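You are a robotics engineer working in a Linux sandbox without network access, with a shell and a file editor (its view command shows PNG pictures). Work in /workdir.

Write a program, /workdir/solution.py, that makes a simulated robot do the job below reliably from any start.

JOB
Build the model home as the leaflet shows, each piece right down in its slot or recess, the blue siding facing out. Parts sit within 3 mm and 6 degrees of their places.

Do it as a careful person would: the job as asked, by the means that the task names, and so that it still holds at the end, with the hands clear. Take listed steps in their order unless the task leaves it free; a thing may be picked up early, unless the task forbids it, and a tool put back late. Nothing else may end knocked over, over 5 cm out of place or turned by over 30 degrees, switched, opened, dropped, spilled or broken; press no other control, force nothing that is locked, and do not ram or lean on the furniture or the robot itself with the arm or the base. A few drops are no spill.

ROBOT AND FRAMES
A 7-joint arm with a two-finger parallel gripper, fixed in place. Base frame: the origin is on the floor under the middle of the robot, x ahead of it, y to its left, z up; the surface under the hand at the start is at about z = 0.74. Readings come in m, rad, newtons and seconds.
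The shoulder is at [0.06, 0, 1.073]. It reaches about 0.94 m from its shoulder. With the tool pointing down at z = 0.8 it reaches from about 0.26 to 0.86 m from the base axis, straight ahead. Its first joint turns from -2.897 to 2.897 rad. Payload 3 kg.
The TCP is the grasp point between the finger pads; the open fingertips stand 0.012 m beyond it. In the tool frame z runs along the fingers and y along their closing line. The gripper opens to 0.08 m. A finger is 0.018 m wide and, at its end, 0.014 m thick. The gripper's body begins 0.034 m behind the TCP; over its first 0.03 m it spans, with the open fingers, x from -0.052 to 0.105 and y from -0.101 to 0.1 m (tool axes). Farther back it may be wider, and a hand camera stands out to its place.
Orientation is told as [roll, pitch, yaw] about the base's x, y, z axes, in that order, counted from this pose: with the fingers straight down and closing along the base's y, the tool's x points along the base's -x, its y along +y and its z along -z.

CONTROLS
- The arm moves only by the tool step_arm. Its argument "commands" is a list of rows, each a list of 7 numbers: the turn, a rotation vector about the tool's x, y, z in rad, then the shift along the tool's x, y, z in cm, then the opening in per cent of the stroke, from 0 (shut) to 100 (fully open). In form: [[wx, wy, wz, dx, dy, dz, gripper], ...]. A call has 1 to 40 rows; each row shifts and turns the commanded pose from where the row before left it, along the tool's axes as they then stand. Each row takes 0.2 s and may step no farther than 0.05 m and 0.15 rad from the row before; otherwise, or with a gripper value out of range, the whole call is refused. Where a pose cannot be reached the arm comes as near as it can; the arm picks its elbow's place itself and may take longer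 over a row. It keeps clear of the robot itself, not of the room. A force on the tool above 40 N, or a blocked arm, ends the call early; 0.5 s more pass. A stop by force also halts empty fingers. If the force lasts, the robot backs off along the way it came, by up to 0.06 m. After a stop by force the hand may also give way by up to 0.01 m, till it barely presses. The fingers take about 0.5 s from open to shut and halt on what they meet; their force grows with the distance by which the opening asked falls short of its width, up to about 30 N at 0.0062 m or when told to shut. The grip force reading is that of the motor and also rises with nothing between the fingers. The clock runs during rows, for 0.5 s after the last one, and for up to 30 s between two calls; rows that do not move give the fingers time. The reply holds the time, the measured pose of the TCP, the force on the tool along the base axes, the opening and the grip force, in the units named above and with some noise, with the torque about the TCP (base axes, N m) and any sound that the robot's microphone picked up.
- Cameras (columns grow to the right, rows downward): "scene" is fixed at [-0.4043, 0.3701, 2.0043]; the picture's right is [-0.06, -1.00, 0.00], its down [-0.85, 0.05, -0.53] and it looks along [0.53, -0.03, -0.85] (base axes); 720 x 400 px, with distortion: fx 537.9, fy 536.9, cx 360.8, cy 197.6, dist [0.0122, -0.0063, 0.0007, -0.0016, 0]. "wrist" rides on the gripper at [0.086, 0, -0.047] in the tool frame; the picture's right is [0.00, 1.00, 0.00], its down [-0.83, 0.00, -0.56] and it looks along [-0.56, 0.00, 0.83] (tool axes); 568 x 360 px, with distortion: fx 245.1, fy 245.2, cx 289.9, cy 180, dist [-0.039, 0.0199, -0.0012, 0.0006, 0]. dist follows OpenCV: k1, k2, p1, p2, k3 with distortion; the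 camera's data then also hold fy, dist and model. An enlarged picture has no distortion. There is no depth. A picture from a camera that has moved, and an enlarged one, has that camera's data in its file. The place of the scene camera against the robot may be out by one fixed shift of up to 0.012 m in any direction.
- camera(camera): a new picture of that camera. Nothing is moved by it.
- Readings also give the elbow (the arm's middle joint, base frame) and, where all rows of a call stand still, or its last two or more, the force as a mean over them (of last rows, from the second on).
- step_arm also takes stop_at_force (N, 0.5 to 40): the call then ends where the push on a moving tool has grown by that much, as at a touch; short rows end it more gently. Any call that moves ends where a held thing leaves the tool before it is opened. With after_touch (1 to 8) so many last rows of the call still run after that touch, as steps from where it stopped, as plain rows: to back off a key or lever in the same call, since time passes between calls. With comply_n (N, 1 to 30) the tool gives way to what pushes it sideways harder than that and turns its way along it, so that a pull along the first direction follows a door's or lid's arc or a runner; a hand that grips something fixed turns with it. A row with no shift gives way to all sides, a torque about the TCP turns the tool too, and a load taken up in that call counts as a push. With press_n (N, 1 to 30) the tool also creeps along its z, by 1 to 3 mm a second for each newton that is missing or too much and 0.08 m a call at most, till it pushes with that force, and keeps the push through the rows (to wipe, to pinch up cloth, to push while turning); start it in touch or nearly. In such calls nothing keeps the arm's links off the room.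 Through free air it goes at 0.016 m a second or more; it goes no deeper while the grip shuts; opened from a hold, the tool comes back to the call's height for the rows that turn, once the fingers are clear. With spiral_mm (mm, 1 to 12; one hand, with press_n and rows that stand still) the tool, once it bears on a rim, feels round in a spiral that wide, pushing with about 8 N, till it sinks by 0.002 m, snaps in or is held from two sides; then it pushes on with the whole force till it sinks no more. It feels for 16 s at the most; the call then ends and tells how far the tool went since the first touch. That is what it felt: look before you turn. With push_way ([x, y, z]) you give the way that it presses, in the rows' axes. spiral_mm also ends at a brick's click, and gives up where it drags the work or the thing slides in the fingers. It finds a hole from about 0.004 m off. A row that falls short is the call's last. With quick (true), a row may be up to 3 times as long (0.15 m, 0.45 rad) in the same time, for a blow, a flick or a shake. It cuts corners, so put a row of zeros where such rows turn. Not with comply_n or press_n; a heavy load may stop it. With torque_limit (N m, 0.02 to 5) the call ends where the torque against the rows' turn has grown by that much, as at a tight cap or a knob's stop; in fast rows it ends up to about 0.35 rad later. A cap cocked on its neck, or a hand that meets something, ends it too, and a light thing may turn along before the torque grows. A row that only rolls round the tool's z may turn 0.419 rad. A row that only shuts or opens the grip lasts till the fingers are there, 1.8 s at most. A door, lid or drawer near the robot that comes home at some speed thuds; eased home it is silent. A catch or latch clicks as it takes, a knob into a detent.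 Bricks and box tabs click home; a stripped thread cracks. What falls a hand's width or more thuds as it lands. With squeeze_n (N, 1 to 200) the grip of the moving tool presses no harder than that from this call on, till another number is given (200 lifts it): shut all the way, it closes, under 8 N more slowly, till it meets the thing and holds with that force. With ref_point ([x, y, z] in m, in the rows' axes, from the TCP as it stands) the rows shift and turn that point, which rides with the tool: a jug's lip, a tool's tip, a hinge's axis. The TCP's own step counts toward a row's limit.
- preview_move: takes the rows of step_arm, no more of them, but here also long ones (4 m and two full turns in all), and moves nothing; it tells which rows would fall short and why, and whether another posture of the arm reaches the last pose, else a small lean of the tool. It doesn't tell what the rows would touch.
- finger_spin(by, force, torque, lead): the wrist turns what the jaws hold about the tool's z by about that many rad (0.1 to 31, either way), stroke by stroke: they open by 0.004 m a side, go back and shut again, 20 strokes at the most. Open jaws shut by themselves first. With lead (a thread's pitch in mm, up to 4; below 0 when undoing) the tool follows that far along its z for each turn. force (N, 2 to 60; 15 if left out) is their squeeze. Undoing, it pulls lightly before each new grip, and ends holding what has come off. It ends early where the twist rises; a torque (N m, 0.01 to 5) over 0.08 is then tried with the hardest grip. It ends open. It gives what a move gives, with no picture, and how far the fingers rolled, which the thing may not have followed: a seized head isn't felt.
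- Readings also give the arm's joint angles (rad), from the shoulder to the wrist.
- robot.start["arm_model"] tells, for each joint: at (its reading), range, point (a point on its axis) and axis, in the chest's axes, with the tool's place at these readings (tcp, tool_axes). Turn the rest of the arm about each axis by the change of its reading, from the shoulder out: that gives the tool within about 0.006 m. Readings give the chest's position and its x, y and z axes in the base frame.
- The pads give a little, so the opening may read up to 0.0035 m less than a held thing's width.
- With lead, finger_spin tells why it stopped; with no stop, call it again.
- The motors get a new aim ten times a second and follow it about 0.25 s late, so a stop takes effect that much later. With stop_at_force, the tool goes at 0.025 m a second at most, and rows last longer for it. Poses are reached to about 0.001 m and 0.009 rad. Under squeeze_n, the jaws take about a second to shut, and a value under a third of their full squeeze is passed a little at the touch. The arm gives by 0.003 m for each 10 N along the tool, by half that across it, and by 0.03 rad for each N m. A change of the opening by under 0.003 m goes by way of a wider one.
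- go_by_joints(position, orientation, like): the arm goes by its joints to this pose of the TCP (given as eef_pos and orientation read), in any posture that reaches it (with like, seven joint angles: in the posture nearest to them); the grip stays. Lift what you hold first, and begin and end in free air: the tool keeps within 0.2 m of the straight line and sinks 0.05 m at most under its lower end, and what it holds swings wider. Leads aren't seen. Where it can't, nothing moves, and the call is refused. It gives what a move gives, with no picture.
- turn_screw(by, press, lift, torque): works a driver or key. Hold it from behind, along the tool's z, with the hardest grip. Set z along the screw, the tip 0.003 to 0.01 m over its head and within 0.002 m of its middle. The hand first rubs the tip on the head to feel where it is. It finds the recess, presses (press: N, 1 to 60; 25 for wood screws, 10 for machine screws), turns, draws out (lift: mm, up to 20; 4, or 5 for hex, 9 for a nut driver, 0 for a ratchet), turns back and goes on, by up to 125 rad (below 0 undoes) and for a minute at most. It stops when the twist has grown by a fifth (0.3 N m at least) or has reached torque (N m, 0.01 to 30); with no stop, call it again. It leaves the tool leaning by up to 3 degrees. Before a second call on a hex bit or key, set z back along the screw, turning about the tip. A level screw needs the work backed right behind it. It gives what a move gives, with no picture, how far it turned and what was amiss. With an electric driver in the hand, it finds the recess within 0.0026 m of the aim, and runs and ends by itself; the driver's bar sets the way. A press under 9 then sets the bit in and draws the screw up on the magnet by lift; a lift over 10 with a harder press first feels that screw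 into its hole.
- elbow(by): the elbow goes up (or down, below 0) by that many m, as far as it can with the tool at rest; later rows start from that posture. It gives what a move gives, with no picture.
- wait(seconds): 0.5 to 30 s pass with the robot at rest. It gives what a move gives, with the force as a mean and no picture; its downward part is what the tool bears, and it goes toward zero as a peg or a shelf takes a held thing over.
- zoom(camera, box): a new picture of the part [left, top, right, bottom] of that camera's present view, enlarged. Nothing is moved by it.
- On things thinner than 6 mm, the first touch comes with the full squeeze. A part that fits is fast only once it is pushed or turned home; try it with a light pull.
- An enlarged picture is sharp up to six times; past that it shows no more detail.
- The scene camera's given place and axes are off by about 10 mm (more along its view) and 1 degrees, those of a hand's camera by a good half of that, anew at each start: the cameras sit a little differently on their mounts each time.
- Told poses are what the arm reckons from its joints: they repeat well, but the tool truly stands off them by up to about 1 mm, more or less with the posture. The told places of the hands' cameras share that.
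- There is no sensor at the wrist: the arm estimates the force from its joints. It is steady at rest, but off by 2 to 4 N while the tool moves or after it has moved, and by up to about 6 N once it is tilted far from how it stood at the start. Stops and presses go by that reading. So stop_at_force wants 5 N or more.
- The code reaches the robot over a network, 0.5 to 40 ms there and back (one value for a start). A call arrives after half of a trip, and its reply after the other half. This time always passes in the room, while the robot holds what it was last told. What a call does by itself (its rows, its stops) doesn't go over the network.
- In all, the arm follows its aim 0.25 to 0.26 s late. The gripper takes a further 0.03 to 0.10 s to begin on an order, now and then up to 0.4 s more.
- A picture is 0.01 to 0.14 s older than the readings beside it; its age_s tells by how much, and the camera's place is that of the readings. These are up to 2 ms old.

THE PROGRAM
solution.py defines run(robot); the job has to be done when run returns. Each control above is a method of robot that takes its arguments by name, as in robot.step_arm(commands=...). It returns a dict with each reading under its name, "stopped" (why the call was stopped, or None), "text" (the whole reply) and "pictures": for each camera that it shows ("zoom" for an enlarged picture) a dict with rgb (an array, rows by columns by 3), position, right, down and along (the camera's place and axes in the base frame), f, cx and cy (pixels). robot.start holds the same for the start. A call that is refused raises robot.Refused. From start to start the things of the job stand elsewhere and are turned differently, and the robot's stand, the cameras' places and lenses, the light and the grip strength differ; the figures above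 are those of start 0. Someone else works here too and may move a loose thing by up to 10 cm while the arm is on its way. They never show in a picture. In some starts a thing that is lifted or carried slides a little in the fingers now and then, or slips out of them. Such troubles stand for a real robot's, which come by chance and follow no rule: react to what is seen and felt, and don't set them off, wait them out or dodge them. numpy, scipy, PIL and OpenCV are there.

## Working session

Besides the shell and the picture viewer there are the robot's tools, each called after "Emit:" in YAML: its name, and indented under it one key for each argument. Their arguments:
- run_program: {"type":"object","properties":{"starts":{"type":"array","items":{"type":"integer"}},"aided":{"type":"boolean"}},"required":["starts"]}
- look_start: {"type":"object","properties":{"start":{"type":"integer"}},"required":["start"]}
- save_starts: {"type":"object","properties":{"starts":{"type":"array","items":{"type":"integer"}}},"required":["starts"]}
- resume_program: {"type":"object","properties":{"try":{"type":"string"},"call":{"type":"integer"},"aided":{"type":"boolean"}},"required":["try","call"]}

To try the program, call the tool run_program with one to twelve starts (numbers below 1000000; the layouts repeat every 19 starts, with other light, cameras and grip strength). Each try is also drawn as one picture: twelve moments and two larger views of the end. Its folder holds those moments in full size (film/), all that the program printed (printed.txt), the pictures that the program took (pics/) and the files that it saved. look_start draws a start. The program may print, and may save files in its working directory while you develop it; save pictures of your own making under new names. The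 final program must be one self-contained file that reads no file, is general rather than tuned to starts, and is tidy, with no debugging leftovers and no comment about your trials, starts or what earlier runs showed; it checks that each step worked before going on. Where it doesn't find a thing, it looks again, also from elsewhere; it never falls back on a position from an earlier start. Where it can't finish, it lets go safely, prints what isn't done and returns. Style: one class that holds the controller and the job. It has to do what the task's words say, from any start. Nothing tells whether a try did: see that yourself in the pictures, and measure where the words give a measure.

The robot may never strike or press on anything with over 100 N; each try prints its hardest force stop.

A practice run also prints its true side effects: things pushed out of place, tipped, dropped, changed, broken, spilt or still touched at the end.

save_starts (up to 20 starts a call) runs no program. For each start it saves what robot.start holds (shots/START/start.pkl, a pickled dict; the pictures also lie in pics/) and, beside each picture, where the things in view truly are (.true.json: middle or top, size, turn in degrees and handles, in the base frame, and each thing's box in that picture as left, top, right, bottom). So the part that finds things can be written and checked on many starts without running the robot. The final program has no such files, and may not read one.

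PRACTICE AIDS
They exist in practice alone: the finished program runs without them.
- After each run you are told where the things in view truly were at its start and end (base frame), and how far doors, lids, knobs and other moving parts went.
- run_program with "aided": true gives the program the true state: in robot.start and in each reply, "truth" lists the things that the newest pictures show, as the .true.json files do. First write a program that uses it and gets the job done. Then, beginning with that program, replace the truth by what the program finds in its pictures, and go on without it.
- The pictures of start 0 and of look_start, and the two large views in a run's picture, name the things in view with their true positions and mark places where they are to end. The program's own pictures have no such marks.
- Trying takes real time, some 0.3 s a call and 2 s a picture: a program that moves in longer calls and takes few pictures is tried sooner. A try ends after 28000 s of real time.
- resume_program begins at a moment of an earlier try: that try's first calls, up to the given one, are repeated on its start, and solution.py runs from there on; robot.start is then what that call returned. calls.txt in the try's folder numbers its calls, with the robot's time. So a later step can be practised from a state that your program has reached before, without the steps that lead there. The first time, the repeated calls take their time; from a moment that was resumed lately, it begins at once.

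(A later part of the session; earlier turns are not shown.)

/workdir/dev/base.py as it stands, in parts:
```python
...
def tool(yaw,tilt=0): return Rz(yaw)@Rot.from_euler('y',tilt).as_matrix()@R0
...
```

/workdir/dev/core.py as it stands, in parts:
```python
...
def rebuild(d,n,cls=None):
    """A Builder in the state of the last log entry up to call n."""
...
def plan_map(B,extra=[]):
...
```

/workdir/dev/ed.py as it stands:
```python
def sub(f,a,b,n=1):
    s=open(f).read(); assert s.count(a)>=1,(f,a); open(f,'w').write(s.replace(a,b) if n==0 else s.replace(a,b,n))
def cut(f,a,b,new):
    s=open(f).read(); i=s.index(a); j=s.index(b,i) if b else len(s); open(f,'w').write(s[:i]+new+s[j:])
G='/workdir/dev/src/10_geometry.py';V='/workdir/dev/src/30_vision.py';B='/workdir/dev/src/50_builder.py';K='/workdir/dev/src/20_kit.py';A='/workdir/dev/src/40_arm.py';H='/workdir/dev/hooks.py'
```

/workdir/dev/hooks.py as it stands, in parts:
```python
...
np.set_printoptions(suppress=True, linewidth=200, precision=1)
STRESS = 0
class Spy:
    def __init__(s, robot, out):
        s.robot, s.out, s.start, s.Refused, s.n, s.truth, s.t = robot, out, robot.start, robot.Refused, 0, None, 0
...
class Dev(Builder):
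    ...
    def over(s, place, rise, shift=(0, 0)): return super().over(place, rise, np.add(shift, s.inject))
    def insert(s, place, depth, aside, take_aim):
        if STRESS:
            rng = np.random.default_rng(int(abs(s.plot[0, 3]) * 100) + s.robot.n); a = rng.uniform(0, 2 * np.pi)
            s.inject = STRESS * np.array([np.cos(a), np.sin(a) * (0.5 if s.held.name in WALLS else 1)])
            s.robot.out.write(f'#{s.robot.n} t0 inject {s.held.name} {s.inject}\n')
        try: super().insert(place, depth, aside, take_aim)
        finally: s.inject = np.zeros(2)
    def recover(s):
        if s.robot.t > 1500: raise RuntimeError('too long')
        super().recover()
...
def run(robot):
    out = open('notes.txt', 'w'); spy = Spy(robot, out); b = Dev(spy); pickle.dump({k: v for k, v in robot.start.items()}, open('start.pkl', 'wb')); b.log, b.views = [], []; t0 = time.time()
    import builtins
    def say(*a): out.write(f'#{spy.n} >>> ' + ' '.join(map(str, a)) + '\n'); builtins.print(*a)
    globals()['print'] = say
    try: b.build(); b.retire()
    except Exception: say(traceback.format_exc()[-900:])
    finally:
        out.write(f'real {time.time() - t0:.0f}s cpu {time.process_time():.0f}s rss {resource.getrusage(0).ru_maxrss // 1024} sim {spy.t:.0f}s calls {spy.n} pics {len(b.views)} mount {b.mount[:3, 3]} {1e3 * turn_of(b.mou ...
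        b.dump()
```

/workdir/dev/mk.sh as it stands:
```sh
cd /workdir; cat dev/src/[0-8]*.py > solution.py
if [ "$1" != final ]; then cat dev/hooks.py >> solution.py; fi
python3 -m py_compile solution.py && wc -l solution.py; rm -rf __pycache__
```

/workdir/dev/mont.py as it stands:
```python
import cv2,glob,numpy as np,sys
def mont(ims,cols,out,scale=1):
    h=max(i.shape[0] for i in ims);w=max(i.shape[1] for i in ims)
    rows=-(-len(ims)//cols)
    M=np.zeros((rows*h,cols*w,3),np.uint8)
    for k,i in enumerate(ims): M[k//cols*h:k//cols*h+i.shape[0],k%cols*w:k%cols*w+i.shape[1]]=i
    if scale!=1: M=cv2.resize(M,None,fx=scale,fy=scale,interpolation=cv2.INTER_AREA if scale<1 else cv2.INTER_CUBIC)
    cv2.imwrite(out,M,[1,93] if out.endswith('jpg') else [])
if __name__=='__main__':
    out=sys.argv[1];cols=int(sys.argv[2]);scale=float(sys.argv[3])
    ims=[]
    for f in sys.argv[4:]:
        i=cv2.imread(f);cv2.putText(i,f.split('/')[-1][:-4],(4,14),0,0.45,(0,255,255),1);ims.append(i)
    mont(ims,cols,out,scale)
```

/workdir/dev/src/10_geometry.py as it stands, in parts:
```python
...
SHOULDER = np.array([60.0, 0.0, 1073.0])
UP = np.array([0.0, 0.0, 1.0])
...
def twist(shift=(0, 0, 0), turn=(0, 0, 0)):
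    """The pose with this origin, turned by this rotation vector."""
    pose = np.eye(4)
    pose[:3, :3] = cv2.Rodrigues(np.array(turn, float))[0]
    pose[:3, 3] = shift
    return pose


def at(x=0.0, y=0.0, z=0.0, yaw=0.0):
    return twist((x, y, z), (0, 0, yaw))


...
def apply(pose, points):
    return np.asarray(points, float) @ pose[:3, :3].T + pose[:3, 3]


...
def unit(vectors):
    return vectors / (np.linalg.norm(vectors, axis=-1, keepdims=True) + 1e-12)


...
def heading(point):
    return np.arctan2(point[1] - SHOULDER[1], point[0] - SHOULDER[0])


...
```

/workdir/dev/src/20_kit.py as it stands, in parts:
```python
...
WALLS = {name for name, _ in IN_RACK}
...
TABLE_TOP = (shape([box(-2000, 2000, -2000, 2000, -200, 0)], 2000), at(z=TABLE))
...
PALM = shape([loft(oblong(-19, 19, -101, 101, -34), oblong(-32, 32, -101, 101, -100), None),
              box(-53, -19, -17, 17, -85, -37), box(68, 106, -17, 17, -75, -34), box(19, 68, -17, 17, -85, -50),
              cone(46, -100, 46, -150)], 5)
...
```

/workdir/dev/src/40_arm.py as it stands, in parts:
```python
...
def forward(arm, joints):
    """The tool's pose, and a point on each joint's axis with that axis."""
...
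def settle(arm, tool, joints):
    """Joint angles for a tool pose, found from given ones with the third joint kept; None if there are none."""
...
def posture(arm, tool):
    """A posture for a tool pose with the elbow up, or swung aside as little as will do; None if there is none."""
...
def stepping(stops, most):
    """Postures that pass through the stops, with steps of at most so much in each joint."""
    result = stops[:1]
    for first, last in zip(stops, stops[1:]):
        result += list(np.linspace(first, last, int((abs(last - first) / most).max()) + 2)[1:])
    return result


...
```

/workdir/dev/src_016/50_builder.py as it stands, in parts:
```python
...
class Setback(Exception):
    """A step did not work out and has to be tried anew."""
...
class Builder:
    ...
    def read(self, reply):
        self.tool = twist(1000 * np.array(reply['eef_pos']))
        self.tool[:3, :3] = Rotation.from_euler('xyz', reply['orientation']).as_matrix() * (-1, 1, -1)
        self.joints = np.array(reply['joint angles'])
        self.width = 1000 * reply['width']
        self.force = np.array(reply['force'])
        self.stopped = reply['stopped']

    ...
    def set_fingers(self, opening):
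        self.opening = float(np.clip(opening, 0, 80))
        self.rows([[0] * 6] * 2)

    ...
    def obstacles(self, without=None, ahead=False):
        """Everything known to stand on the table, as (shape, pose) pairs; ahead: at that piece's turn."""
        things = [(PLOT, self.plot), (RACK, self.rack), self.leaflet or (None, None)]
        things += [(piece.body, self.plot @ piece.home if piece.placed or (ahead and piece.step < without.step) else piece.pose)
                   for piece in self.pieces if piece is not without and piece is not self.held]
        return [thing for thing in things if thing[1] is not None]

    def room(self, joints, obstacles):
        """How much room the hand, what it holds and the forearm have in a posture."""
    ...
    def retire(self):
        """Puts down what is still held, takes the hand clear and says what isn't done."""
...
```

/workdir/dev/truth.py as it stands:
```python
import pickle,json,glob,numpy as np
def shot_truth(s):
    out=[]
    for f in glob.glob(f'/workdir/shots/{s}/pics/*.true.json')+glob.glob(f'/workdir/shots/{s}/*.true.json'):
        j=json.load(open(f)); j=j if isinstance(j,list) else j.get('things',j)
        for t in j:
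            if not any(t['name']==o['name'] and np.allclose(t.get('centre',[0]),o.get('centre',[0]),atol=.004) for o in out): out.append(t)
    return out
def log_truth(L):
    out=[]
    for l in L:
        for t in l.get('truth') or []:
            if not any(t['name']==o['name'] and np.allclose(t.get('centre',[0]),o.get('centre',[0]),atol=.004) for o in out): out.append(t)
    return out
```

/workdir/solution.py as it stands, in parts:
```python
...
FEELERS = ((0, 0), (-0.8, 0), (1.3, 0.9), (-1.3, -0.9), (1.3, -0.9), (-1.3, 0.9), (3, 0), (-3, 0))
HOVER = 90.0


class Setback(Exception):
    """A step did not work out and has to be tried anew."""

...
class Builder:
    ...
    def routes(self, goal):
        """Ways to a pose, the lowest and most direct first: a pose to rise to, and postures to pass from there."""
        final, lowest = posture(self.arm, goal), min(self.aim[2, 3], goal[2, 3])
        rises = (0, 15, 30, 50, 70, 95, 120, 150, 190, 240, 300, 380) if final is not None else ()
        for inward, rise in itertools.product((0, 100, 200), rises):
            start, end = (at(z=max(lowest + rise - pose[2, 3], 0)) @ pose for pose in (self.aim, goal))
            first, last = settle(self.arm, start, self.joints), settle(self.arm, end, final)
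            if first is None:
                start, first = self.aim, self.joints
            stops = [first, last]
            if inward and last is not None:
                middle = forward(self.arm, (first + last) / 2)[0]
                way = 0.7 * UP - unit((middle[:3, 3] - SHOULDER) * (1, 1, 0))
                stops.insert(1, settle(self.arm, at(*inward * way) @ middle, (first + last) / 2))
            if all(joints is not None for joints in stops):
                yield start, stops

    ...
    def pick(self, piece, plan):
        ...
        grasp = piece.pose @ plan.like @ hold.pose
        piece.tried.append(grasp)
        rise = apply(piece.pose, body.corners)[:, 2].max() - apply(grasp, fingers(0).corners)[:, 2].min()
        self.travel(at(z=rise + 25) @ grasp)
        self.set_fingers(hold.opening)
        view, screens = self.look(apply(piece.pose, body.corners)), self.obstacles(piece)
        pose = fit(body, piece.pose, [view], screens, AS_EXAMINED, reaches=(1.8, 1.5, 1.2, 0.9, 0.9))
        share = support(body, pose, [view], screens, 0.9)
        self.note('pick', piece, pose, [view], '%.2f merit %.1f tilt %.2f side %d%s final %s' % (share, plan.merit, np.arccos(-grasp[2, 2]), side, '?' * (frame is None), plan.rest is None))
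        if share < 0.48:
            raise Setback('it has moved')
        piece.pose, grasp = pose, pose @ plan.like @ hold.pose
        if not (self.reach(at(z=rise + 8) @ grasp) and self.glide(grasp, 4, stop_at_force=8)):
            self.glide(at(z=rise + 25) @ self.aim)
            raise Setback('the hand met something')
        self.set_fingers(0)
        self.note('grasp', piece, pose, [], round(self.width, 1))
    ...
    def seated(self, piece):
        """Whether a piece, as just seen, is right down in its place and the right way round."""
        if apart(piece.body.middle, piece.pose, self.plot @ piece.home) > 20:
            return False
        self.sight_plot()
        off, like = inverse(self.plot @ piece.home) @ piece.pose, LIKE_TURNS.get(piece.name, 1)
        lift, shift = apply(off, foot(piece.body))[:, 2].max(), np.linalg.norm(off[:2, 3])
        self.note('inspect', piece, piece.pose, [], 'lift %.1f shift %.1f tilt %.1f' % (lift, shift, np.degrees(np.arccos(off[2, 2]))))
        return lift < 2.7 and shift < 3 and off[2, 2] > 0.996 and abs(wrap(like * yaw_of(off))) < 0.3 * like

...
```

```bash
cd /workdir; export OMP_NUM_THREADS=1; grep -n "roof" runs/015_start74*/notes.txt | head -20; cat > /tmp/t74.py <<'E'
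exec(open('/workdir/dev/core.py').read())
B,e,L=rebuild('015_start74',386)
print(e['kind'],e['name'],B.held and B.held.name, B.tool[:3,3], B.joints)
piece=B.held; B.opening=0;B.width=12
rise = min(max(B.house.high[2] - piece.home[2, 3], 6) + 24, HOVER)
goal=B.over(B.plot@piece.home,rise); print(rise,goal[:3,3],posture(B.arm,goal))
obs=B.obstacles()+[TABLE_TOP]
for start,stops in B.routes(goal):
    J=stepping(stops,0.05); r=[B.room(j,obs) for j in J]; k=int(np.argmin(r))
    which=[round(B.room(J[k],[o]),0) for o in obs]
    print(len(stops),round(start[2,3]),round(min(r),1),k,len(J),np.argmin(which),forward(B.arm,J[k])[0][:3,3])
cv2.imwrite('/workdir/dev/a.png',plan_map(B,[(piece.body,B.tool@B.grip),(PALM,B.tool),(PALM,goal)]))
E
python3 /tmp/t74.py
```

```text
144:#376 t517 examine roof 1.69 vs truth [ 0.7 -0.2 -0.7] yaw -0.1 tilt 0
145:#381 t524 pick roof 0.94 merit 20.0 tilt 0.35 final True vs truth [-0.  -0.2 -0.5] yaw 179.9 tilt 0
146:#384 t528 grasp roof 11.5
147:#385 t528 held roof 0.91 0.83 0.76 vs truth [-0.6 -0.1  0.2] yaw 179.8 tilt 0 by [ 0.  -0.3  0.8] [1. 1. 2.]
148:#386 >>> roof: there is no free way for the arm
149:#391 t534 held roof 0.93 0.85 0.78 vs truth [ 0.1 -0.9  0.8] yaw 179.8 tilt 0 by [ 0.  -0.3  0.8] [1. 1. 2.]
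150:#392 t537 entry roof (0, 0) off [211.3 208.8 -73.2] [   -0.    -2. -1158.]
151:#393 t541 down roof 0.3 True off [211.5 209.1 -79. ] [   -0.    -2. -1158.]
152:#394 t543 down roof 0.1 False off [212.  209.8 -79.2] [    2.    -1. -1158.]
153:#405 t558 examine roof 1.61 vs truth [ 0.3 -0.1 -0.4] yaw 179.8 tilt 0
154:#410 t565 pick roof 0.93 merit 19.3 tilt 0.35 final True vs truth [-0.4 -0.2 -0.5] yaw 179.9 tilt 0
155:#413 t569 grasp roof 11.5
156:#414 t569 held roof 0.91 0.83 0.76 vs truth [ 0.3 -0.2  0.2] yaw 179.8 tilt 0 by [ 0.5 -0.2  0.9] [ 1. -1. -1.]
157:#415 >>> roof: there is no free way for the arm
158:#420 t576 held roof 0.92 0.84 0.77 vs truth [ 0.4 -0.2  1. ] yaw 179.8 tilt 0 by [ 0.5 -0.2  0.8] [ 1. -1. -1.]
159:#421 t578 entry roof (0, 0) off [211.3 207.9 -72.9] [   -0.     0. -1158.]
160:#422 t582 down roof -0.1 True off [211.4 208.5 -79.4] [    0.    -0. -1158.]
161:#423 t584 down roof -0.1 False off [211.5 208.8 -79.4] [    0.    -0. -1158.]
162:#426 >>> roof: there is no free way for the arm
163:#426 >>> roof: there is no free way for the arm
held roof roof [717.5 336.5 789.9] [0.46 0.88 0.   1.55 0.52 0.52 1.92]
30.0 [438.65 327.85 898.94] [0.63 0.18 0.   2.32 0.5  0.78 0.98]
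2 789 -43.4 10 20 2 [581.3  351.46 858.47]
2 804 -39.4 4 20 2 [666.17 346.94 830.53]
2 819 -38.0 11 21 2 [572.42 349.65 872.21]
2 839 -36.5 10 21 2 [585.55 349.49 876.73]
2 859 -34.9 11 22 2 [577.88 348.69 886.27]
2 789 -43.4 10 20 2 [581.25 351.52 858.65]
2 789 -41.9 5 20 2 [653.91 349.68 830.4 ]
2 789 -41.7 4 19 2 [665.79 349.32 833.24]
2 789 -41.5 4 19 2 [667.77 350.96 844.69]
2 789 -38.9 4 20 2 [673.32 352.81 854.9 ]
2 789 -36.5 4 21 2 [679.33 355.49 865.5 ]
2 789 -34.2 4 22 2 [686.81 359.72 877.58]
3 789 -31.5 5 27 2 [662.44 333.74 843.89]
3 804 -25.4 4 26 2 [670.3  334.11 848.94]
3 819 -25.7 4 26 2 [669.39 333.58 861.44]
3 839 -23.9 4 26 2 [668.3  332.96 878.08]
3 859 -16.7 3 27 2 [680.51 333.91 886.44]
3 789 -31.6 5 27 2 [662.37 333.9  844.29]
3 789 -31.4 5 27 2 [662.87 334.16 846.8 ]
3 789 -31.0 5 26 2 [664.34 335.01 853.86]
3 789 -28.2 5 27 2 [669.81 336.7  858.87]
3 789 -27.9 5 27 2 [672.4  338.67 868.7 ]
3 789 -25.4 5 27 2 [678.51 341.41 874.56]
3 789 -25.1 5 27 2 [683.21 345.27 885.86]
3 789 -19.7 5 35 2 [672.37 329.03 861.06]
3 804 -20.0 5 35 2 [671.04 328.23 873.99]
3 819 -19.2 5 35 2 [669.78 327.47 886.88]
3 839 -15.3 4 35 2 [677.15 328.65 894.2 ]
3 859 -13.5 4 35 2 [675.88 327.89 911.77]
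3 789 -19.7 5 35 2 [672.3  329.21 861.49]
3 789 -19.6 5 35 2 [672.79 329.47 863.42]
3 789 -21.0 6 36 2 [666.36 328.57 879.5 ]
3 789 -22.2 6 36 2 [670.88 330.51 883.35]
3 789 -20.8 6 36 2 [673.57 332.43 891.23]
3 789 -20.1 6 35 2 [676.93 334.94 899.25]
3 789 -20.6 6 34 2 [681.65 338.49 907.75]
```

View /workdir/dev/a.png

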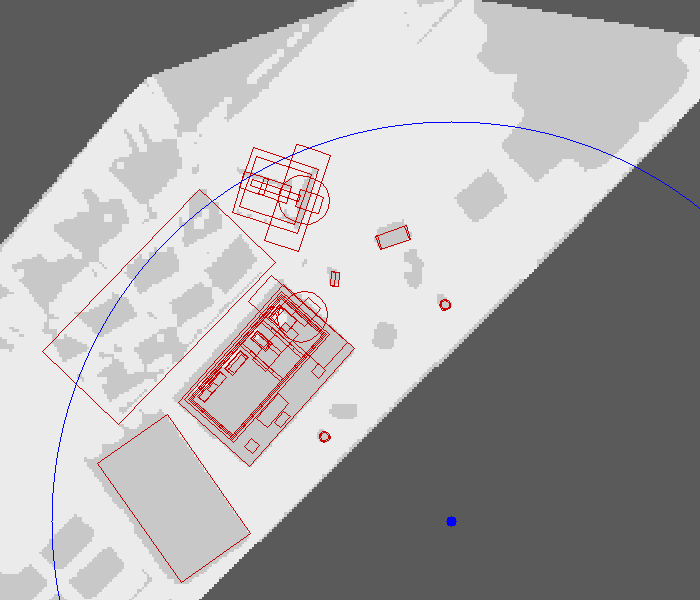

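```bash
cd /workdir; export OMP_NUM_THREADS=1; cat > /tmp/e1.py <<'E'
exec(open('/workdir/dev/ed.py').read())
sub(B,"for inward, rise in itertools.product((0, 100, 200), rises):","for detour, rise in itertools.product(DETOURS, rises):")
sub(B,"""            if inward and last is not None:
                middle = forward(self.arm, (first + last) / 2)[0]
                way = 0.7 * UP - unit((middle[:3, 3] - SHOULDER) * (1, 1, 0))
                stops.insert(1, settle(self.arm, at(*inward * way) @ middle, (first + last) / 2))
""","""            if detour and last is not None:
                middle = forward(self.arm, (first + last) / 2)[0]
                bend = apply(at(yaw=heading(middle[:3, 3])), detour)
                stops.insert(1, settle(self.arm, at(*bend) @ middle, (first + last) / 2))
""")
sub(B,"""HOVER = 90.0
""","""HOVER = 90.0

# How to bend a way at its middle: outward from the shoulder, to the left and up.
DETOURS = (None, (-100, 0, 70), (-40, -120, 40), (-40, 120, 40), (-200, 0, 140), (-80, -220, 80), (-80, 220, 80))
""")
E
python3 /tmp/e1.py; python3 /tmp/t74.py | awk '$3>0' | head -20
```

```text
held roof roof [717.5 336.5 789.9] [0.46 0.88 0.   1.55 0.52 0.52 1.92]
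30.0 [438.65 327.85 898.94] [0.63 0.18 0.   2.32 0.5  0.78 0.98]
3 804 12.5 0 21 2 [717.54 336.26 804.39]
3 819 12.5 0 21 2 [717.53 336.26 819.39]
3 839 12.5 0 21 2 [717.53 336.26 839.39]
3 859 12.5 0 22 2 [717.5  336.25 859.4 ]
3 804 12.5 0 26 2 [717.54 336.26 804.39]
3 819 12.5 0 26 2 [717.53 336.26 819.39]
3 839 12.5 0 27 2 [717.53 336.26 839.39]
3 859 12.5 0 28 2 [717.5  336.25 859.4 ]
```

```bash
cd /workdir; export OMP_NUM_THREADS=1; cat > /tmp/e1.py <<'E'
exec(open('/workdir/dev/ed.py').read())
sub(B,"np.arccos(-grasp[2, 2]), side","np.arccos(min(1, -grasp[2, 2])), side")
sub(B,"np.degrees(np.arccos(off[2, 2]))","np.degrees(np.arccos(min(1, off[2, 2])))")
sub(H,"STRESS = 0\n","STRESS = 0\nDROP = 0\n")
sub(H,"    def recover(s):\n        if s.robot.t > 1500","""    was_dropped = ()
    def travel(s, goal):
        p = s.held
        if DROP and p and p.name not in WALLS and p.step not in s.was_dropped:
            s.was_dropped += (p.step,); rng = np.random.default_rng(int(abs(s.plot[0, 3]) * 100) + p.step)
            if rng.random() < DROP and p.name != 'roof':
                f = rng.uniform(0, 1); mid = s.aim.copy(); mid[:3, 3] += f * (goal - s.aim)[:3, 3]; mid[2, 3] = max(mid[2, 3], goal[2, 3])
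                mid = mid @ twist(turn=(0, rng.choice([0, 0, 0.3, -0.3]), 0))
                try: super().travel(mid)
                except Setback: pass
                s.robot.out.write(f'#{s.robot.n} t{s.robot.t:.0f} DROP {p.name} at {f:.2f} z {s.tool[2, 3]:.0f}\\n')
                s.set_fingers(80); s.set_fingers(0)
                raise Setback('dropped by the hook')
        super().travel(goal)
    def recover(s):
        if s.robot.t > 2600""")
sub(H,"    except Exception: say(traceback.format_exc()[-900:])","    except (Impasse, Setback) as e: say(f'Stopped: {e}'); b.retire()\n    except Exception: say(traceback.format_exc()[-700:])")
E
python3 /tmp/e1.py; python3 dev/names.py; sh dev/mk.sh; cat dev/n.sh; cat dev/ins.py
```

```text
undefined set()
unused ['run', 'run']
no attr set()
1858 solution.py
# usage: n.sh run pattern
sed -e 's/(array(//; s/ vs truth//; s/np.float64//g; s/  */ /g; s/\[ /[/g' /workdir/runs/$1*/notes.txt | grep -E "${2:-.}" | cut -c1-170
import sys,glob,re
for d in sorted(glob.glob(f'/workdir/runs/{sys.argv[1]}*')):
    cur=None;out=[]
    for l in open(d+'/notes.txt'):
        m=re.match(r'#(\d+) t(\d+) (\w+) (kitchen counter|\w+ wall|\w+) (.*)',l)
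        if '>>>' in l and cur is not None: cur.append('!'+l.split(': ')[-1].strip()[:14])
        if not m: continue
        n,t,kind,name,rest=m.groups()
        if kind=='grasp': cur=[n+''.join(w[:2] for w in name.split())];out.append(cur)
        if cur is None: continue
        if kind=='inject': cur.append('('+','.join(rest.strip('[] \n').split())+')')
        if kind=='entry': cur.append('|')
        if kind=='down': cur.append(rest.split()[0])
        if kind=='spiral': cur.append('S'+rest.split()[0])
        if kind=='gauge': cur.pop();cur.append('G'+rest.split()[0])
        if kind=='end': cur.append('E'+rest[0])
        if kind=='slid': cur.append('slid'+rest.split()[0])
        if kind=='inspect': cur.append('i'+rest.split()[0][1:]+'t'+(re.search(r'tilt (\d+)',rest) or [0,'?'])[1])
    print(d[-3:],'; '.join(' '.join(c).replace(' | ','|') for c in out if re.search(sys.argv[2] if len(sys.argv)>2 else '.',c[0])))
```

Emit:
run_program:
  starts: [62,64,72,74,86,102,104,105,106,107]
  aided: true

```text
start 62: the program ran to its end; ended at 1012 s after 649 calls; force stops 0; side effects: none; picture: runs/017_start62/film.png
truly, at the start (base frame, m): model plot middle [0.41, 0.528, 0.754], turned -141.0 degrees; model door wall middle [0.223, 0.646, 0.78], turned 32.0 degrees; model window wall middle [0.201, 0.682, 0.78], turned 32.0 degrees; model end wall middle [0.092, 0.713, 0.78], turned 32.0 degrees; model end wall middle [0.219, 0.793, 0.78], turned 32.0 degrees; model partition middle [0.115, 0.677, 0.78], turned 32.0 degrees; model partition middle [0.242, 0.757, 0.78], turned 32.0 degrees; model kitchen counter middle [0.555, 0.383, 0.756], turned 29.0 degrees; model sofa middle [0.464, 0.265, 0.752], turned 43.0 degrees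; model bathtub middle [0.591, 0.156, 0.749], turned 64.0 degrees; model bed middle [0.522, 0.308, 0.753], turned -145.0 degrees; model porch middle [0.723, 0.498, 0.758], turned -78.0 degrees; model steps middle [0.458, 0.344, 0.748], turned 161.0 degrees; model tree middle [0.644, 0.251, 0.769], turned 57.0 degrees; model tree middle [0.644, 0.484, 0.769], turned -163.0 degrees; model roof middle [0.775, 0.329, 0.763], turned -24.0 degrees
truly, at the end (base frame, m): model plot middle [0.411, 0.524, 0.754], turned -142.0 degrees; model door wall middle [0.392, 0.549, 0.791], turned -142.0 degrees; model window wall middle [0.462, 0.46, 0.791], turned 38.0 degrees; model end wall middle [0.535, 0.589, 0.791], turned 128.0 degrees; model end wall middle [0.319, 0.42, 0.791], turned -52.0 degrees; model kitchen counter middle [0.523, 0.529, 0.78], turned -142.0 degrees; model sofa middle [0.466, 0.49, 0.776], turned -142.0 degrees; model porch middle [0.723, 0.499, 0.758], turned -77.0 degrees; model steps middle [0.458, 0.344, 0.748], turned 161.0 degrees; model tree middle [0.644, 0.484, 0.769], turned -163.0 degrees; model roof middle [0.368, 0.459, 0.84], turned 38.0 degrees; model leaflet middle [0.597, 0.78, 0.873], turned -52.0 degrees
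kitchen counter: it has moved
porch: the fingers missed it
porch: the fingers missed it
porch: the fingers missed it
porch: the fingers missed it
porch: the fingers missed it
porch: the fingers missed it
porch: the fingers missed it
porch: the fingers missed it
porch: the fingers missed it
porch: the fingers missed it
porch: the fingers missed it
porch: the fingers missed it
Stopped: the porch could not be put in its place
Not in place: porch, steps, tree, tree

start 64: the program ran to its end; ended at 918 s after 611 calls; force stops 0; side effects: none; picture: runs/017_start64/film.png
truly, at the start (base frame, m): model plot middle [0.518, 0.442, 0.754], turned -41.0 degrees; model door wall middle [0.319, 0.626, 0.78], turned 52.0 degrees; model window wall middle [0.286, 0.652, 0.78], turned 52.0 degrees; model end wall middle [0.173, 0.644, 0.78], turned 52.0 degrees; model end wall middle [0.265, 0.762, 0.78], turned 52.0 degrees; model partition middle [0.207, 0.618, 0.78], turned 52.0 degrees; model partition middle [0.299, 0.737, 0.78], turned 52.0 degrees; model kitchen counter middle [0.693, 0.102, 0.756], turned -81.0 degrees; model sofa middle [0.433, 0.319, 0.752], turned -74.0 degrees; model bathtub middle [0.618, 0.575, 0.749], turned -17.0 degrees; model bed middle [0.673, 0.262, 0.753], turned -167.0 degrees; model porch middle [0.741, 0.489, 0.758], turned 149.0 degrees; model steps middle [0.596, 0.241, 0.748], turned -62.0 degrees; model tree middle [0.36, 0.367, 0.769], turned -98.0 degrees; model tree middle [0.715, 0.32, 0.769], turned -13.0 degrees; model roof middle [0.89, 0.268, 0.763], turned -6.0 degrees
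truly, at the end (base frame, m): model plot middle [0.518, 0.442, 0.754], turned -41.0 degrees; model door wall middle [0.497, 0.417, 0.791], turned -41.0 degrees; model window wall middle [0.572, 0.504, 0.791], turned 139.0 degrees; model end wall middle [0.432, 0.551, 0.791], turned -131.0 degrees; model partition middle [0.545, 0.452, 0.791], turned 49.0 degrees; model kitchen counter middle [0.494, 0.55, 0.78], turned -41.0 degrees; model sofa middle [0.542, 0.502, 0.776], turned -41.0 degrees; model porch middle [0.448, 0.429, 0.768], turned 139.0 degrees; model tree middle [0.377, 0.47, 0.779], turned -98.0 degrees; model tree middle [0.528, 0.338, 0.779], turned -65.0 degrees; model roof middle [0.592, 0.411, 0.84], turned -41.0 degrees
The model home is built.

start 72: the program ran to its end; ended at 1463 s after 1002 calls; force stops 0; side effects: none; picture: runs/017_start72/film.png
truly, at the start (base frame, m): model plot middle [0.63, -0.042, 0.754], turned -93.0 degrees; model door wall middle [0.608, 0.187, 0.78], turned -10.0 degrees; model window wall middle [0.615, 0.228, 0.78], turned -10.0 degrees; model end wall middle [0.555, 0.324, 0.78], turned -10.0 degrees; model end wall middle [0.703, 0.298, 0.78], turned -10.0 degrees; model partition middle [0.548, 0.282, 0.78], turned -10.0 degrees; model partition middle [0.696, 0.257, 0.78], turned -10.0 degrees; model kitchen counter middle [0.611, -0.393, 0.756], turned -156.0 degrees; model sofa middle [0.478, -0.179, 0.752], turned -165.0 degrees; model bathtub middle [0.518, -0.433, 0.749], turned -173.0 degrees; model bed middle [0.528, -0.362, 0.753], turned 49.0 degrees; model porch middle [0.529, -0.279, 0.758], turned -174.0 degrees; model steps middle [0.698, -0.267, 0.748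], turned -177.0 degrees; model tree middle [0.773, -0.028, 0.769], turned -31.0 degrees; model tree middle [0.77, -0.147, 0.769], turned 19.0 degrees; model roof middle [0.81, -0.388, 0.763], turned 159.0 degrees
truly, at the end (base frame, m): model plot middle [0.628, -0.043, 0.754], turned -93.0 degrees; model door wall middle [0.608, 0.187, 0.78], turned -10.0 degrees; model window wall middle [0.71, -0.047, 0.791], turned 87.0 degrees; model end wall middle [0.555, 0.324, 0.78], turned -10.0 degrees; model end wall middle [0.703, 0.298, 0.78], turned -10.0 degrees; model partition middle [0.653, -0.057, 0.791], turned -3.0 degrees; model partition middle [0.65, -0.119, 0.791], turned -3.0 degrees; model kitchen counter middle [0.698, 0.044, 0.78], turned -93.0 degrees; model sofa middle [0.691, -0.024, 0.776], turned -93.0 degrees; model bathtub middle [0.679, -0.09, 0.773], turned -93.0 degrees; model bed middle [0.674, -0.151, 0.777], turned -93.0 degrees; model porch middle [0.529, -0.279, 0.758], turned -174.0 degrees; model steps middle [0.698, -0.267, 0.748], turned -177.0 degrees; model tree middle [0.773, -0.028, 0.769], turned -31.0 degrees; model tree middle [0.77, -0.147, 0.769], turned 19.0 degrees; model roof middle [0.81, -0.388, 0.763], turned 159.0 degrees
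window wall: there is no way to take hold of it
window wall: there is no way to take hold of it
window wall: there is no way to take hold of it
window wall: there is no way to take hold of it
window wall: there is no way to take hold of it
window wall: there is no way to take hold of it
window wall: there is no way to take hold of it
window wall: there is no way to take hold of it
window wall: there is no way to take hold of it
window wall: there is no way to take hold of it
window wall: there is no way to take hold of it
Stopped: the window wall could not be put in its place
Not in place: window wall, end wall, end wall, door wall, roof, porch, steps, tree, tree

start 74: the program ran to its end; ended at 958 s after 602 calls; force stops 0; side effects: none; picture: runs/017_start74/film.png
truly, at the start (base frame, m): model plot middle [0.353, 0.37, 0.754], turned -42.0 degrees; model door wall middle [0.143, 0.504, 0.78], turned 35.0 degrees; model window wall middle [0.119, 0.538, 0.78], turned 35.0 degrees; model end wall middle [0.009, 0.563, 0.78], turned 35.0 degrees; model end wall middle [0.132, 0.65, 0.78], turned 35.0 degrees; model partition middle [0.034, 0.529, 0.78], turned 35.0 degrees; model partition middle [0.156, 0.615, 0.78], turned 35.0 degrees; model kitchen counter middle [0.558, 0.076, 0.756], turned 176.0 degrees; model sofa middle [0.28, 0.215, 0.752], turned -93.0 degrees; model bathtub middle [0.588, 0.306, 0.749], turned 137.0 degrees; model bed middle [0.429, 0.133, 0.753], turned -104.0 degrees; model porch middle [0.628, 0.117, 0.758], turned 109.0 degrees; model steps middle [0.546, 0.234, 0.748], turned -7.0 degrees; model tree middle [0.23, 0.255, 0.769], turned -2.0 degrees; model tree middle [0.494, 0.013, 0.769],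 turned -39.0 degrees; model roof middle [0.723, 0.353, 0.763], turned 72.0 degrees
truly, at the end (base frame, m): model plot middle [0.353, 0.367, 0.754], turned -41.0 degrees; model door wall middle [0.332, 0.343, 0.791], turned -41.0 degrees; model window wall middle [0.408, 0.429, 0.791], turned 139.0 degrees; model end wall middle [0.267, 0.477, 0.791], turned -131.0 degrees; model partition middle [0.38, 0.378, 0.791], turned 49.0 degrees; model kitchen counter middle [0.329, 0.476, 0.78], turned -41.0 degrees; model sofa middle [0.377, 0.428, 0.776], turned -41.0 degrees; model porch middle [0.282, 0.355, 0.768], turned 139.0 degrees; model steps middle [0.265, 0.336, 0.758], turned -41.0 degrees; model tree middle [0.212, 0.396, 0.779], turned 133.0 degrees; model tree middle [0.494, 0.013, 0.769], turned -39.0 degrees; model roof middle [0.427, 0.336, 0.84], turned 138.0 degrees; countertop sample middle [0.704, -0.06, 0.748], turned -51.0 degrees
tree: there is no way to take hold of it
tree: there is no way to take hold of it
tree: there is no way to take hold of it
tree: there is no way to take hold of it
tree: there is no way to take hold of it
tree: there is no way to take hold of it
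tree: there is no way to take hold of it
tree: there is no way to take hold of it
tree: there is no way to take hold of it
tree: there is no way to take hold of it
tree: there is no way to take hold of it
tree: there is no way to take hold of it
Stopped: the tree could not be put in its place
Not in place: tree

start 86: the program ran to its end; ended at 915 s after 602 calls; force stops 0; side effects: none; picture: runs/017_start86/film.png
truly, at the start (base frame, m): model plot middle [0.458, 0.412, 0.754], turned -47.0 degrees; model door wall middle [0.247, 0.548, 0.78], turned 36.0 degrees; model window wall middle [0.222, 0.581, 0.78], turned 36.0 degrees; model end wall middle [0.112, 0.605, 0.78], turned 36.0 degrees; model end wall middle [0.233, 0.694, 0.78], turned 36.0 degrees; model partition middle [0.137, 0.571, 0.78], turned 36.0 degrees; model partition middle [0.258, 0.66, 0.78], turned 36.0 degrees; model kitchen counter middle [0.55, 0.174, 0.756], turned -127.0 degrees; model sofa middle [0.663, 0.176, 0.752], turned 39.0 degrees; model bathtub middle [0.609, 0.084, 0.749], turned -135.0 degrees; model bed middle [0.505, 0.093, 0.753], turned -126.0 degrees; model porch middle [0.424, 0.176, 0.758], turned -47.0 degrees; model steps middle [0.659, 0.038, 0.748], turned 132.0 degrees; model tree middle [0.642, 0.279, 0.769], turned 161.0 degrees; model tree middle [0.633, 0.456, 0.769], turned -12.0 degrees; model roof middle [0.762, 0.238, 0.763], turned 136.0 degrees
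truly, at the end (base frame, m): model plot middle [0.458, 0.41, 0.754], turned -47.0 degrees; model door wall middle [0.434, 0.389, 0.791], turned -47.0 degrees; model window wall middle [0.518, 0.466, 0.791], turned 133.0 degrees; model end wall middle [0.384, 0.528, 0.791], turned -137.0 degrees; model partition middle [0.485, 0.418, 0.791], turned 43.0 degrees; model kitchen counter middle [0.445, 0.521, 0.78], turned -47.0 degrees; model sofa middle [0.488, 0.468, 0.776], turned -47.0 degrees; model porch middle [0.386, 0.405, 0.768], turned 133.0 degrees; model tree middle [0.456, 0.307, 0.779], turned 42.0 degrees; model roof middle [0.528, 0.372, 0.84], turned 133.0 degrees
The model home is built.

start 102: the program ran to its end; ended at 895 s after 594 calls; force stops 0; side effects: none; picture: runs/017_start102/film.png
truly, at the start (base frame, m): model plot middle [0.518, 0.442, 0.754], turned -41.0 degrees; model door wall middle [0.319, 0.626, 0.78], turned 52.0 degrees; model window wall middle [0.286, 0.652, 0.78], turned 52.0 degrees; model end wall middle [0.173, 0.644, 0.78], turned 52.0 degrees; model end wall middle [0.265, 0.762, 0.78], turned 52.0 degrees; model partition middle [0.207, 0.618, 0.78], turned 52.0 degrees; model partition middle [0.299, 0.737, 0.78], turned 52.0 degrees; model kitchen counter middle [0.693, 0.102, 0.756], turned -81.0 degrees; model sofa middle [0.433, 0.319, 0.752], turned -74.0 degrees; model bathtub middle [0.618, 0.575, 0.749], turned -17.0 degrees; model bed middle [0.673, 0.262, 0.753], turned -167.0 degrees; model porch middle [0.741, 0.489, 0.758], turned 149.0 degrees; model steps middle [0.596, 0.241, 0.748], turned -62.0 degrees; model tree middle [0.36, 0.367, 0.769], turned -98.0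 degrees; model tree middle [0.715, 0.32, 0.769], turned -13.0 degrees; model roof middle [0.89, 0.268, 0.763], turned -6.0 degrees
truly, at the end (base frame, m): model plot middle [0.518, 0.442, 0.754], turned -41.0 degrees; model door wall middle [0.497, 0.417, 0.791], turned -41.0 degrees; model window wall middle [0.572, 0.503, 0.791], turned 139.0 degrees; model end wall middle [0.432, 0.551, 0.791], turned -131.0 degrees; model partition middle [0.545, 0.452, 0.791], turned 49.0 degrees; model kitchen counter middle [0.494, 0.55, 0.78], turned -41.0 degrees; model sofa middle [0.542, 0.502, 0.776], turned -42.0 degrees; model porch middle [0.447, 0.429, 0.768], turned 139.0 degrees; model steps middle [0.431, 0.41, 0.758], turned -41.0 degrees; model tree middle [0.377, 0.47, 0.779], turned -99.0 degrees; model tree middle [0.528, 0.338, 0.779], turned -68.0 degrees; model roof middle [0.592, 0.411, 0.84], turned -41.0 degrees
The model home is built.

start 104: the program ran to its end; ended at 874 s after 584 calls; force stops 0; side effects: none; picture: runs/017_start104/film.png
truly, at the start (base frame, m): model plot middle [0.477, 0.421, 0.754], turned -45.0 degrees; model door wall middle [0.332, 0.586, 0.78], turned 45.0 degrees; model window wall middle [0.302, 0.615, 0.78], turned 45.0 degrees; model end wall middle [0.19, 0.621, 0.78], turned 45.0 degrees; model end wall middle [0.296, 0.728, 0.78], turned 45.0 degrees; model partition middle [0.22, 0.592, 0.78], turned 45.0 degrees; model partition middle [0.325, 0.698, 0.78], turned 45.0 degrees; model kitchen counter middle [0.597, 0.533, 0.756], turned -148.0 degrees; model sofa middle [0.354, 0.348, 0.752], turned -41.0 degrees; model bathtub middle [0.465, 0.224, 0.749], turned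 -95.0 degrees; model bed middle [0.515, 0.174, 0.753], turned 67.0 degrees; model porch middle [0.771, 0.425, 0.758], turned -68.0 degrees; model steps middle [0.711, 0.098, 0.748], turned -39.0 degrees; model tree middle [0.4, 0.306, 0.769], turned 58.0 degrees; model tree middle [0.743, 0.357, 0.769], turned -31.0 degrees; model roof middle [0.775, 0.217, 0.763], turned -118.0 degrees
truly, at the end (base frame, m): model plot middle [0.478, 0.414, 0.754], turned -45.0 degrees; model door wall middle [0.456, 0.392, 0.791], turned -45.0 degrees; model window wall middle [0.536, 0.472, 0.791], turned 135.0 degrees; model end wall middle [0.592, 0.334, 0.791], turned 45.0 degrees; model partition middle [0.505, 0.423, 0.791], turned 45.0 degrees; model sofa middle [0.506, 0.472, 0.776], turned -45.0 degrees; model porch middle [0.407, 0.406, 0.768], turned -46.0 degrees; model tree middle [0.48, 0.31, 0.779], turned 43.0 degrees; model roof middle [0.549, 0.379, 0.84], turned -46.0 degrees
bathtub: it has moved
The model home is built.

start 105: the program ran to its end; ended at 966 s after 631 calls; force stops 0; side effects: none; picture: runs/017_start105/film.png
truly, at the start (base frame, m): model plot middle [0.458, 0.412, 0.754], turned -47.0 degrees; model door wall middle [0.247, 0.548, 0.78], turned 36.0 degrees; model window wall middle [0.222, 0.581, 0.78], turned 36.0 degrees; model end wall middle [0.112, 0.605, 0.78], turned 36.0 degrees; model end wall middle [0.233, 0.694, 0.78], turned 36.0 degrees; model partition middle [0.137, 0.571, 0.78], turned 36.0 degrees; model partition middle [0.258, 0.66, 0.78], turned 36.0 degrees; model kitchen counter middle [0.55, 0.174, 0.756], turned -127.0 degrees; model sofa middle [0.663, 0.176, 0.752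], turned 39.0 degrees; model bathtub middle [0.609, 0.084, 0.749], turned -135.0 degrees; model bed middle [0.505, 0.093, 0.753], turned -126.0 degrees; model porch middle [0.424, 0.176, 0.758], turned -47.0 degrees; model steps middle [0.659, 0.038, 0.748], turned 132.0 degrees; model tree middle [0.642, 0.279, 0.769], turned 161.0 degrees; model tree middle [0.633, 0.456, 0.769], turned -12.0 degrees; model roof middle [0.762, 0.238, 0.763], turned 136.0 degrees
truly, at the end (base frame, m): model plot middle [0.457, 0.411, 0.754], turned -47.0 degrees; model door wall middle [0.433, 0.39, 0.791], turned -47.0 degrees; model window wall middle [0.517, 0.467, 0.791], turned 133.0 degrees; model end wall middle [0.382, 0.529, 0.791], turned -137.0 degrees; model partition middle [0.484, 0.419, 0.791], turned 43.0 degrees; model kitchen counter middle [0.444, 0.521, 0.78], turned -47.0 degrees; model sofa middle [0.486, 0.469, 0.776], turned -47.0 degrees; model porch middle [0.385, 0.406, 0.768], turned 133.0 degrees; model tree middle [0.455, 0.307, 0.779], turned 63.0 degrees; model tree middle [0.32, 0.454, 0.779], turned -21.0 degrees; model roof middle [0.527, 0.375, 0.841], turned 133.0 degrees
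kitchen counter: it has moved
steps: it has moved
The model home is built.

start 106: the program ran to its end; ended at 947 s after 615 calls; force stops 0; side effects: none; picture: runs/017_start106/film.png
truly, at the start (base frame, m): model plot middle [0.473, 0.358, 0.754], turned -44.0 degrees; model door wall middle [0.347, 0.558, 0.78], turned 46.0 degrees; model window wall middle [0.317, 0.587, 0.78], turned 46.0 degrees; model end wall middle [0.204, 0.59, 0.78], turned 46.0 degrees; model end wall middle [0.307, 0.699, 0.78], turned 46.0 degrees; model partition middle [0.234, 0.561, 0.78], turned 46.0 degrees; model partition middle [0.338, 0.67, 0.78], turned 46.0 degrees; model kitchen counter middle [0.383, 0.232, 0.756], turned -144.0 degrees; model sofa middle [0.673, -0.001, 0.752], turned -159.0 degrees; model bathtub middle [0.573, 0.523, 0.749], turned -178.0 degrees; model bed middle [0.756, 0.021, 0.753], turned -162.0 degrees; model porch middle [0.606, 0.167, 0.758], turned -114.0 degrees; model steps middle [0.746, -0.075, 0.748], turned 104.0 degrees; model tree middle [0.633, 0.048, 0.769], turned -93.0 degrees; model tree middle [0.668, 0.427, 0.769], turned -124.0 degrees; model roof middle [0.759, 0.221, 0.763], turned 160.0 degrees
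truly, at the end (base frame, m): model plot middle [0.471, 0.352, 0.754], turned -45.0 degrees; model door wall middle [0.449, 0.33, 0.791], turned -45.0 degrees; model window wall middle [0.53, 0.41, 0.791], turned 135.0 degrees; model end wall middle [0.393, 0.467, 0.791], turned -135.0 degrees; model partition middle [0.498, 0.361, 0.791], turned 45.0 degrees; model sofa middle [0.499, 0.411, 0.776], turned -45.0 degrees; model porch middle [0.399, 0.344, 0.768], turned 135.0 degrees; model steps middle [0.382, 0.327, 0.758], turned -45.0 degrees; model tree middle [0.473, 0.249, 0.779], turned -170.0 degrees; model roof middle [0.542, 0.317, 0.841], turned 135.0 degrees; model leaflet middle [0.694, 0.6, 0.873], turned -43.0 degrees
The model home is built.

start 107: the program ran to its end; ended at 2683 s after 1812 calls; force stops 0; side effects: none; picture: runs/017_start107/film.png
truly, at the start (base frame, m): model plot middle [0.44, 0.307, 0.754], turned -42.0 degrees; model door wall middle [0.308, 0.508, 0.78], turned 55.0 degrees; model window wall middle [0.274, 0.532, 0.78], turned 55.0 degrees; model end wall middle [0.162, 0.518, 0.78], turned 55.0 degrees; model end wall middle [0.247, 0.642, 0.78], turned 55.0 degrees; model partition middle [0.196, 0.494, 0.78], turned 55.0 degrees; model partition middle [0.282, 0.618, 0.78], turned 55.0 degrees; model kitchen counter middle [0.53, 0.07, 0.756], turned 85.0 degrees; model sofa middle [0.679, -0.077, 0.752], turned -146.0 degrees; model bathtub middle [0.359, 0.183, 0.749], turned -41.0 degrees; model bed middle [0.441, 0.061, 0.753], turned -143.0 degrees; model porch middle [0.666, 0.318, 0.758], turned 150.0 degrees; model steps middle [0.629, 0.064, 0.748], turned -173.0 degrees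; model tree middle [0.527, -0.015, 0.769], turned -91.0 degrees; model tree middle [0.651, 0.202, 0.769], turned 26.0 degrees; model roof middle [0.817, 0.218, 0.763], turned -29.0 degrees
truly, at the end (base frame, m): model plot middle [0.439, 0.305, 0.754], turned -41.0 degrees; model door wall middle [0.212, 0.528, 0.765], turned 49.0 degrees; model window wall middle [0.493, 0.367, 0.791], turned 139.0 degrees; model end wall middle [0.198, 0.456, 0.76], turned 27.0 degrees; model end wall middle [0.353, 0.415, 0.791], turned -131.0 degrees; model partition middle [0.465, 0.316, 0.791], turned 49.0 degrees; model partition middle [0.512, 0.275, 0.791], turned 49.0 degrees; model kitchen counter middle [0.415, 0.414, 0.78], turned -42.0 degrees; model sofa middle [0.463, 0.366, 0.776], turned -41.0 degrees; model bathtub middle [0.507, 0.316, 0.773], turned -41.0 degrees; model bed middle [0.553, 0.273, 0.777], turned -42.0 degrees; model porch middle [0.666, 0.318, 0.758], turned 150.0 degrees; model steps middle [0.629, 0.064, 0.748], turned -173.0 degrees; model tree middle [0.527, -0.015, 0.769], turned -91.0 degrees; model tree middle [0.651, 0.202, 0.769], turned 26.0 degrees; model roof middle [0.817, 0.218, 0.763], turned -29.0 degrees
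kitchen counter: the arm was stopped on its way (the held thing left the tool; the commanded pose is now the measured one)
kitchen counter: it has moved
end wall: the arm was stopped on its way (the held thing left the tool; the commanded pose is now the measured one)
end wall: it does not go into its place
end wall: there is no way to take hold of it
end wall: there is no way to take hold of it
end wall: there is no way to take hold of it
end wall: there is no way to take hold of it
end wall: there is no way to take hold of it
end wall: there is no way to take hold of it
end wall: there is no way to take hold of it
end wall: there is no way to take hold of it
end wall: there is no way to take hold of it
end wall: there is no way to take hold of it
end wall: there is no way to take hold of it
Traceback (most recent call last):
  File "solution.py", line 1853, in run
    try: b.build(); b.retire()
         ~~~~~~~^^
  File "solution.py", line 1744, in build
    self.persist(self.install, piece)
    ~~~~~~~~~~~~^^^^^^^^^^^^^^^^^^^^^
  File "solution.py", line 1846, in persist
    try: super().persist(step, piece)
         ~~~~~~~~~~~~~~~^^^^^^^^^^^^^
  File "solution.py", line 1728, in persist
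    self.recover()
    ~~~~~~~~~~~~^^
  File "solution.py", line 1834, in recover
    if s.robot.t > 2600: raise RuntimeError('too long')
                         ^^^^^^^^^^^^^^^^^^^^^^^^^^^^^^
RuntimeError: too long
```

```bash
cd /workdir; echo 62; sh dev/n.sh 017_start62 'porch' | head -12; echo 72; sh dev/n.sh 017_start72 'window|plot' | tail -n +22 | head -24; echo 74;  sh dev/n.sh 017_start74 'tree' | head -14; echo; for s in 62 64 72 74 86 102 104 105 106 107; do grep -h real runs/017_start$s*/notes.txt | cut -c1-70; done
```

```text
62
#474 t711 examine porch 1.81 [0.4 0.1 0.3] yaw -179.8 tilt 0
#478 t719 pick porch 0.97 merit 0.7 tilt 0.50 side 0 final False [0.5 -0.2 0. ] yaw -179.7 tilt 0
#481 t724 grasp porch 68.3
#483 >>> porch: the fingers missed it
#489 t738 examine porch 1.83 [-0. -0.4 0.6] yaw -179.7 tilt 0
#493 t746 pick porch 0.99 merit -6.4 tilt 0.50 side 0 final False [-0.4 -0.3 0. ] yaw -179.7 tilt 0
#496 t750 grasp porch 68.3
#498 >>> porch: the fingers missed it
#504 t763 examine porch 1.81 [0.6 -0.1 -0.3] yaw 179.4 tilt 0
#508 t771 pick porch 0.97 merit -15.1 tilt 0.50 side 0 final False [0.5 -0.2 0. ] yaw 179.4 tilt 0
#511 t775 grasp porch 68.3
#513 >>> porch: the fingers missed it
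72
#273 t409 pick window wall 0.87 merit 23.0 tilt 0.00 side 0 final True [-0.3 0.9 0. ] yaw 0.3 tilt 0
#276 t413 grasp window wall 5.6
#277 t413 held window wall 0.96 [-0.3 -0. 0.4] yaw 0.4 tilt 1 by [-0. 0.3 0.3] [-0. 9. 2.]
#282 t422 held window wall 0.95 [0.4 -0.6 1.2] yaw 0.3 tilt 1 by [-0. -0.1 1.2] [0. 1. -0.]
#283 t422 plot plot 0.67 0.60 [0.5 -0.2 -0.1] yaw 0.2 tilt 0 moved [0.1 -0.5 -0.1] [-0. -0. 0.]
#286 t426 held window wall 0.99 [0.9 -0.4 2. ] yaw 0.2 tilt 1 by [0. -0. 1.6] [0. 3. -0.]
#287 t426 plot plot 0.69 0.63 [0.7 -0.4 -0. ] yaw 0.2 tilt 0 moved [0.2 -0.2 -0. ] [0. -0. 0.]
#289 t432 down window wall 0.4 True off [-0.1 -6.5 10.4] [-0. 2. 1.]
#289 t432 gauge window wall 0.4
#291 t435 entry window wall (0, 0) off [0.3 -0. 18.6] [-2. -52. 2.]
#293 t440 end window wall False [-1.8 3.2 1.6] off [-2.7 -0.3 10.4] [-0. -56. 2.]
#295 t447 down window wall -0.1 True off [0.5 -0.7 -0.1] [3. -1. 0.]
#302 t457 examine window wall 1.08 1.06 1.01 0.97 [0.5 0.2 -0.5] yaw 0.2 tilt 0
#309 t467 examine window wall 0.51 0.43 0.37 0.51 [189.4 -41.4 -16.9] yaw -8.7 tilt 0
#313 t472 examine window wall 0.85 0.81 0.56 0.50 [177.6 46.9 -17.9] yaw 1.7 tilt 0
#340 t502 examine window wall 0.55 0.39 0.49 0.46 [-121.9 597.9 -18.2] yaw 5.9 tilt 0
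#344 t508 examine window wall 0.63 0.55 0.64 0.65 [-38.2 567.7 -12.2] yaw 3.8 tilt 0
#349 t516 examine window wall 0.52 0.31 0.38 0.33 [-76.7 752.2 -17.4] yaw 93.4 tilt 0
#354 t527 examine window wall 0.50 0.48 0.47 0.44 [-121.6 598.8 -18.1] yaw 6.1 tilt 0
#359 t536 examine window wall 0.89 0.95 1.11 0.94 [10.1 18.5 -19.3] yaw 0.9 tilt 0
#363 t544 examine window wall 1.22 0.85 1.24 1.14 [10.5 11.5 -19.4] yaw 0.1 tilt 0
#368 t552 examine window wall 0.63 0.54 0.63 0.58 [-37.7 567.4 -13.6] yaw 3.0 tilt 0
#368 >>> window wall: there is no way to take hold of it
#373 t562 examine window wall 1.19 0.88 1.04 1.21 [10.5 11.5 -19.3] yaw 0.2 tilt 0
74
#522 t762 examine tree 1.84 [0.6 -0.1 1.2] yaw 5.1 tilt 0
#526 t767 pick tree 0.98 merit 21.0 tilt 0.35 side 0 final True [0.6 0.6 0.1] yaw 5.4 tilt 0
#529 t772 grasp tree 19.6
#530 t772 held tree 0.97 [0.6 -0.4 1. ] yaw -174.6 tilt 1 by [-0.7 -0.1 0.9] [-3. -30. 0.]
#534 t778 held tree 0.98 [0.4 0.4 0.7] yaw -174.5 tilt 1 by [-0.7 0. 0.9] [-3. -32. -0.]
#538 t783 held tree 0.97 [-0.2 -0.2 1.3] yaw -174.1 tilt 1 by [-0.8 0. 1. ] [-3. -33. -0.]
#540 t785 entry tree (0, 0) off [-0.4 0.2 8.8] [-2. 2. 2.]
#541 t788 down tree 0.2 True off [-0.5 0.1 0.2] [-4. 2. 3.]
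#542 t790 down tree 0.2 True off [-0.5 0.1 0.2] [-2. 2. 2.]
#551 t802 examine tree 1.74 [0. -0.1 0.8] yaw 173.4 tilt 0
#552 t802 inspect tree lift 0.7 shift 0.5 tilt 0.1 off [-0.4 -0.2 0.7] [1. 2. -214.]
#557 t809 examine tree 1.88 [0.5 -0.3 1. ] yaw 43.5 tilt 0
#557 >>> tree: there is no way to take hold of it
#561 t822 examine tree 1.87 [0.5 -0.3 0.7] yaw 42.9 tilt 0

real 1381s cpu 121s rss 333 sim 1012s calls 649 pics 187 mount [ 7.5 -
real 1278s cpu 90s rss 331 sim 918s calls 611 pics 192 mount [ 1.7 -0.
real 1736s cpu 278s rss 348 sim 1463s calls 1002 pics 413 mount [-2.  
real 1378s cpu 171s rss 329 sim 958s calls 602 pics 199 mount [ 5.  -4
real 1258s cpu 96s rss 338 sim 915s calls 602 pics 187 mount [ 0.  -1.
real 1266s cpu 86s rss 331 sim 895s calls 594 pics 187 mount [ 1.5 -4.
real 1304s cpu 101s rss 333 sim 874s calls 584 pics 189 mount [ 1.9  0
real 1359s cpu 108s rss 339 sim 966s calls 631 pics 200 mount [ 2.4  5
real 1315s cpu 115s rss 339 sim 947s calls 615 pics 192 mount [ 1.5 -0
real 4017s cpu 502s rss 406 sim 2683s calls 1812 pics 768 mount [1.1 0
```

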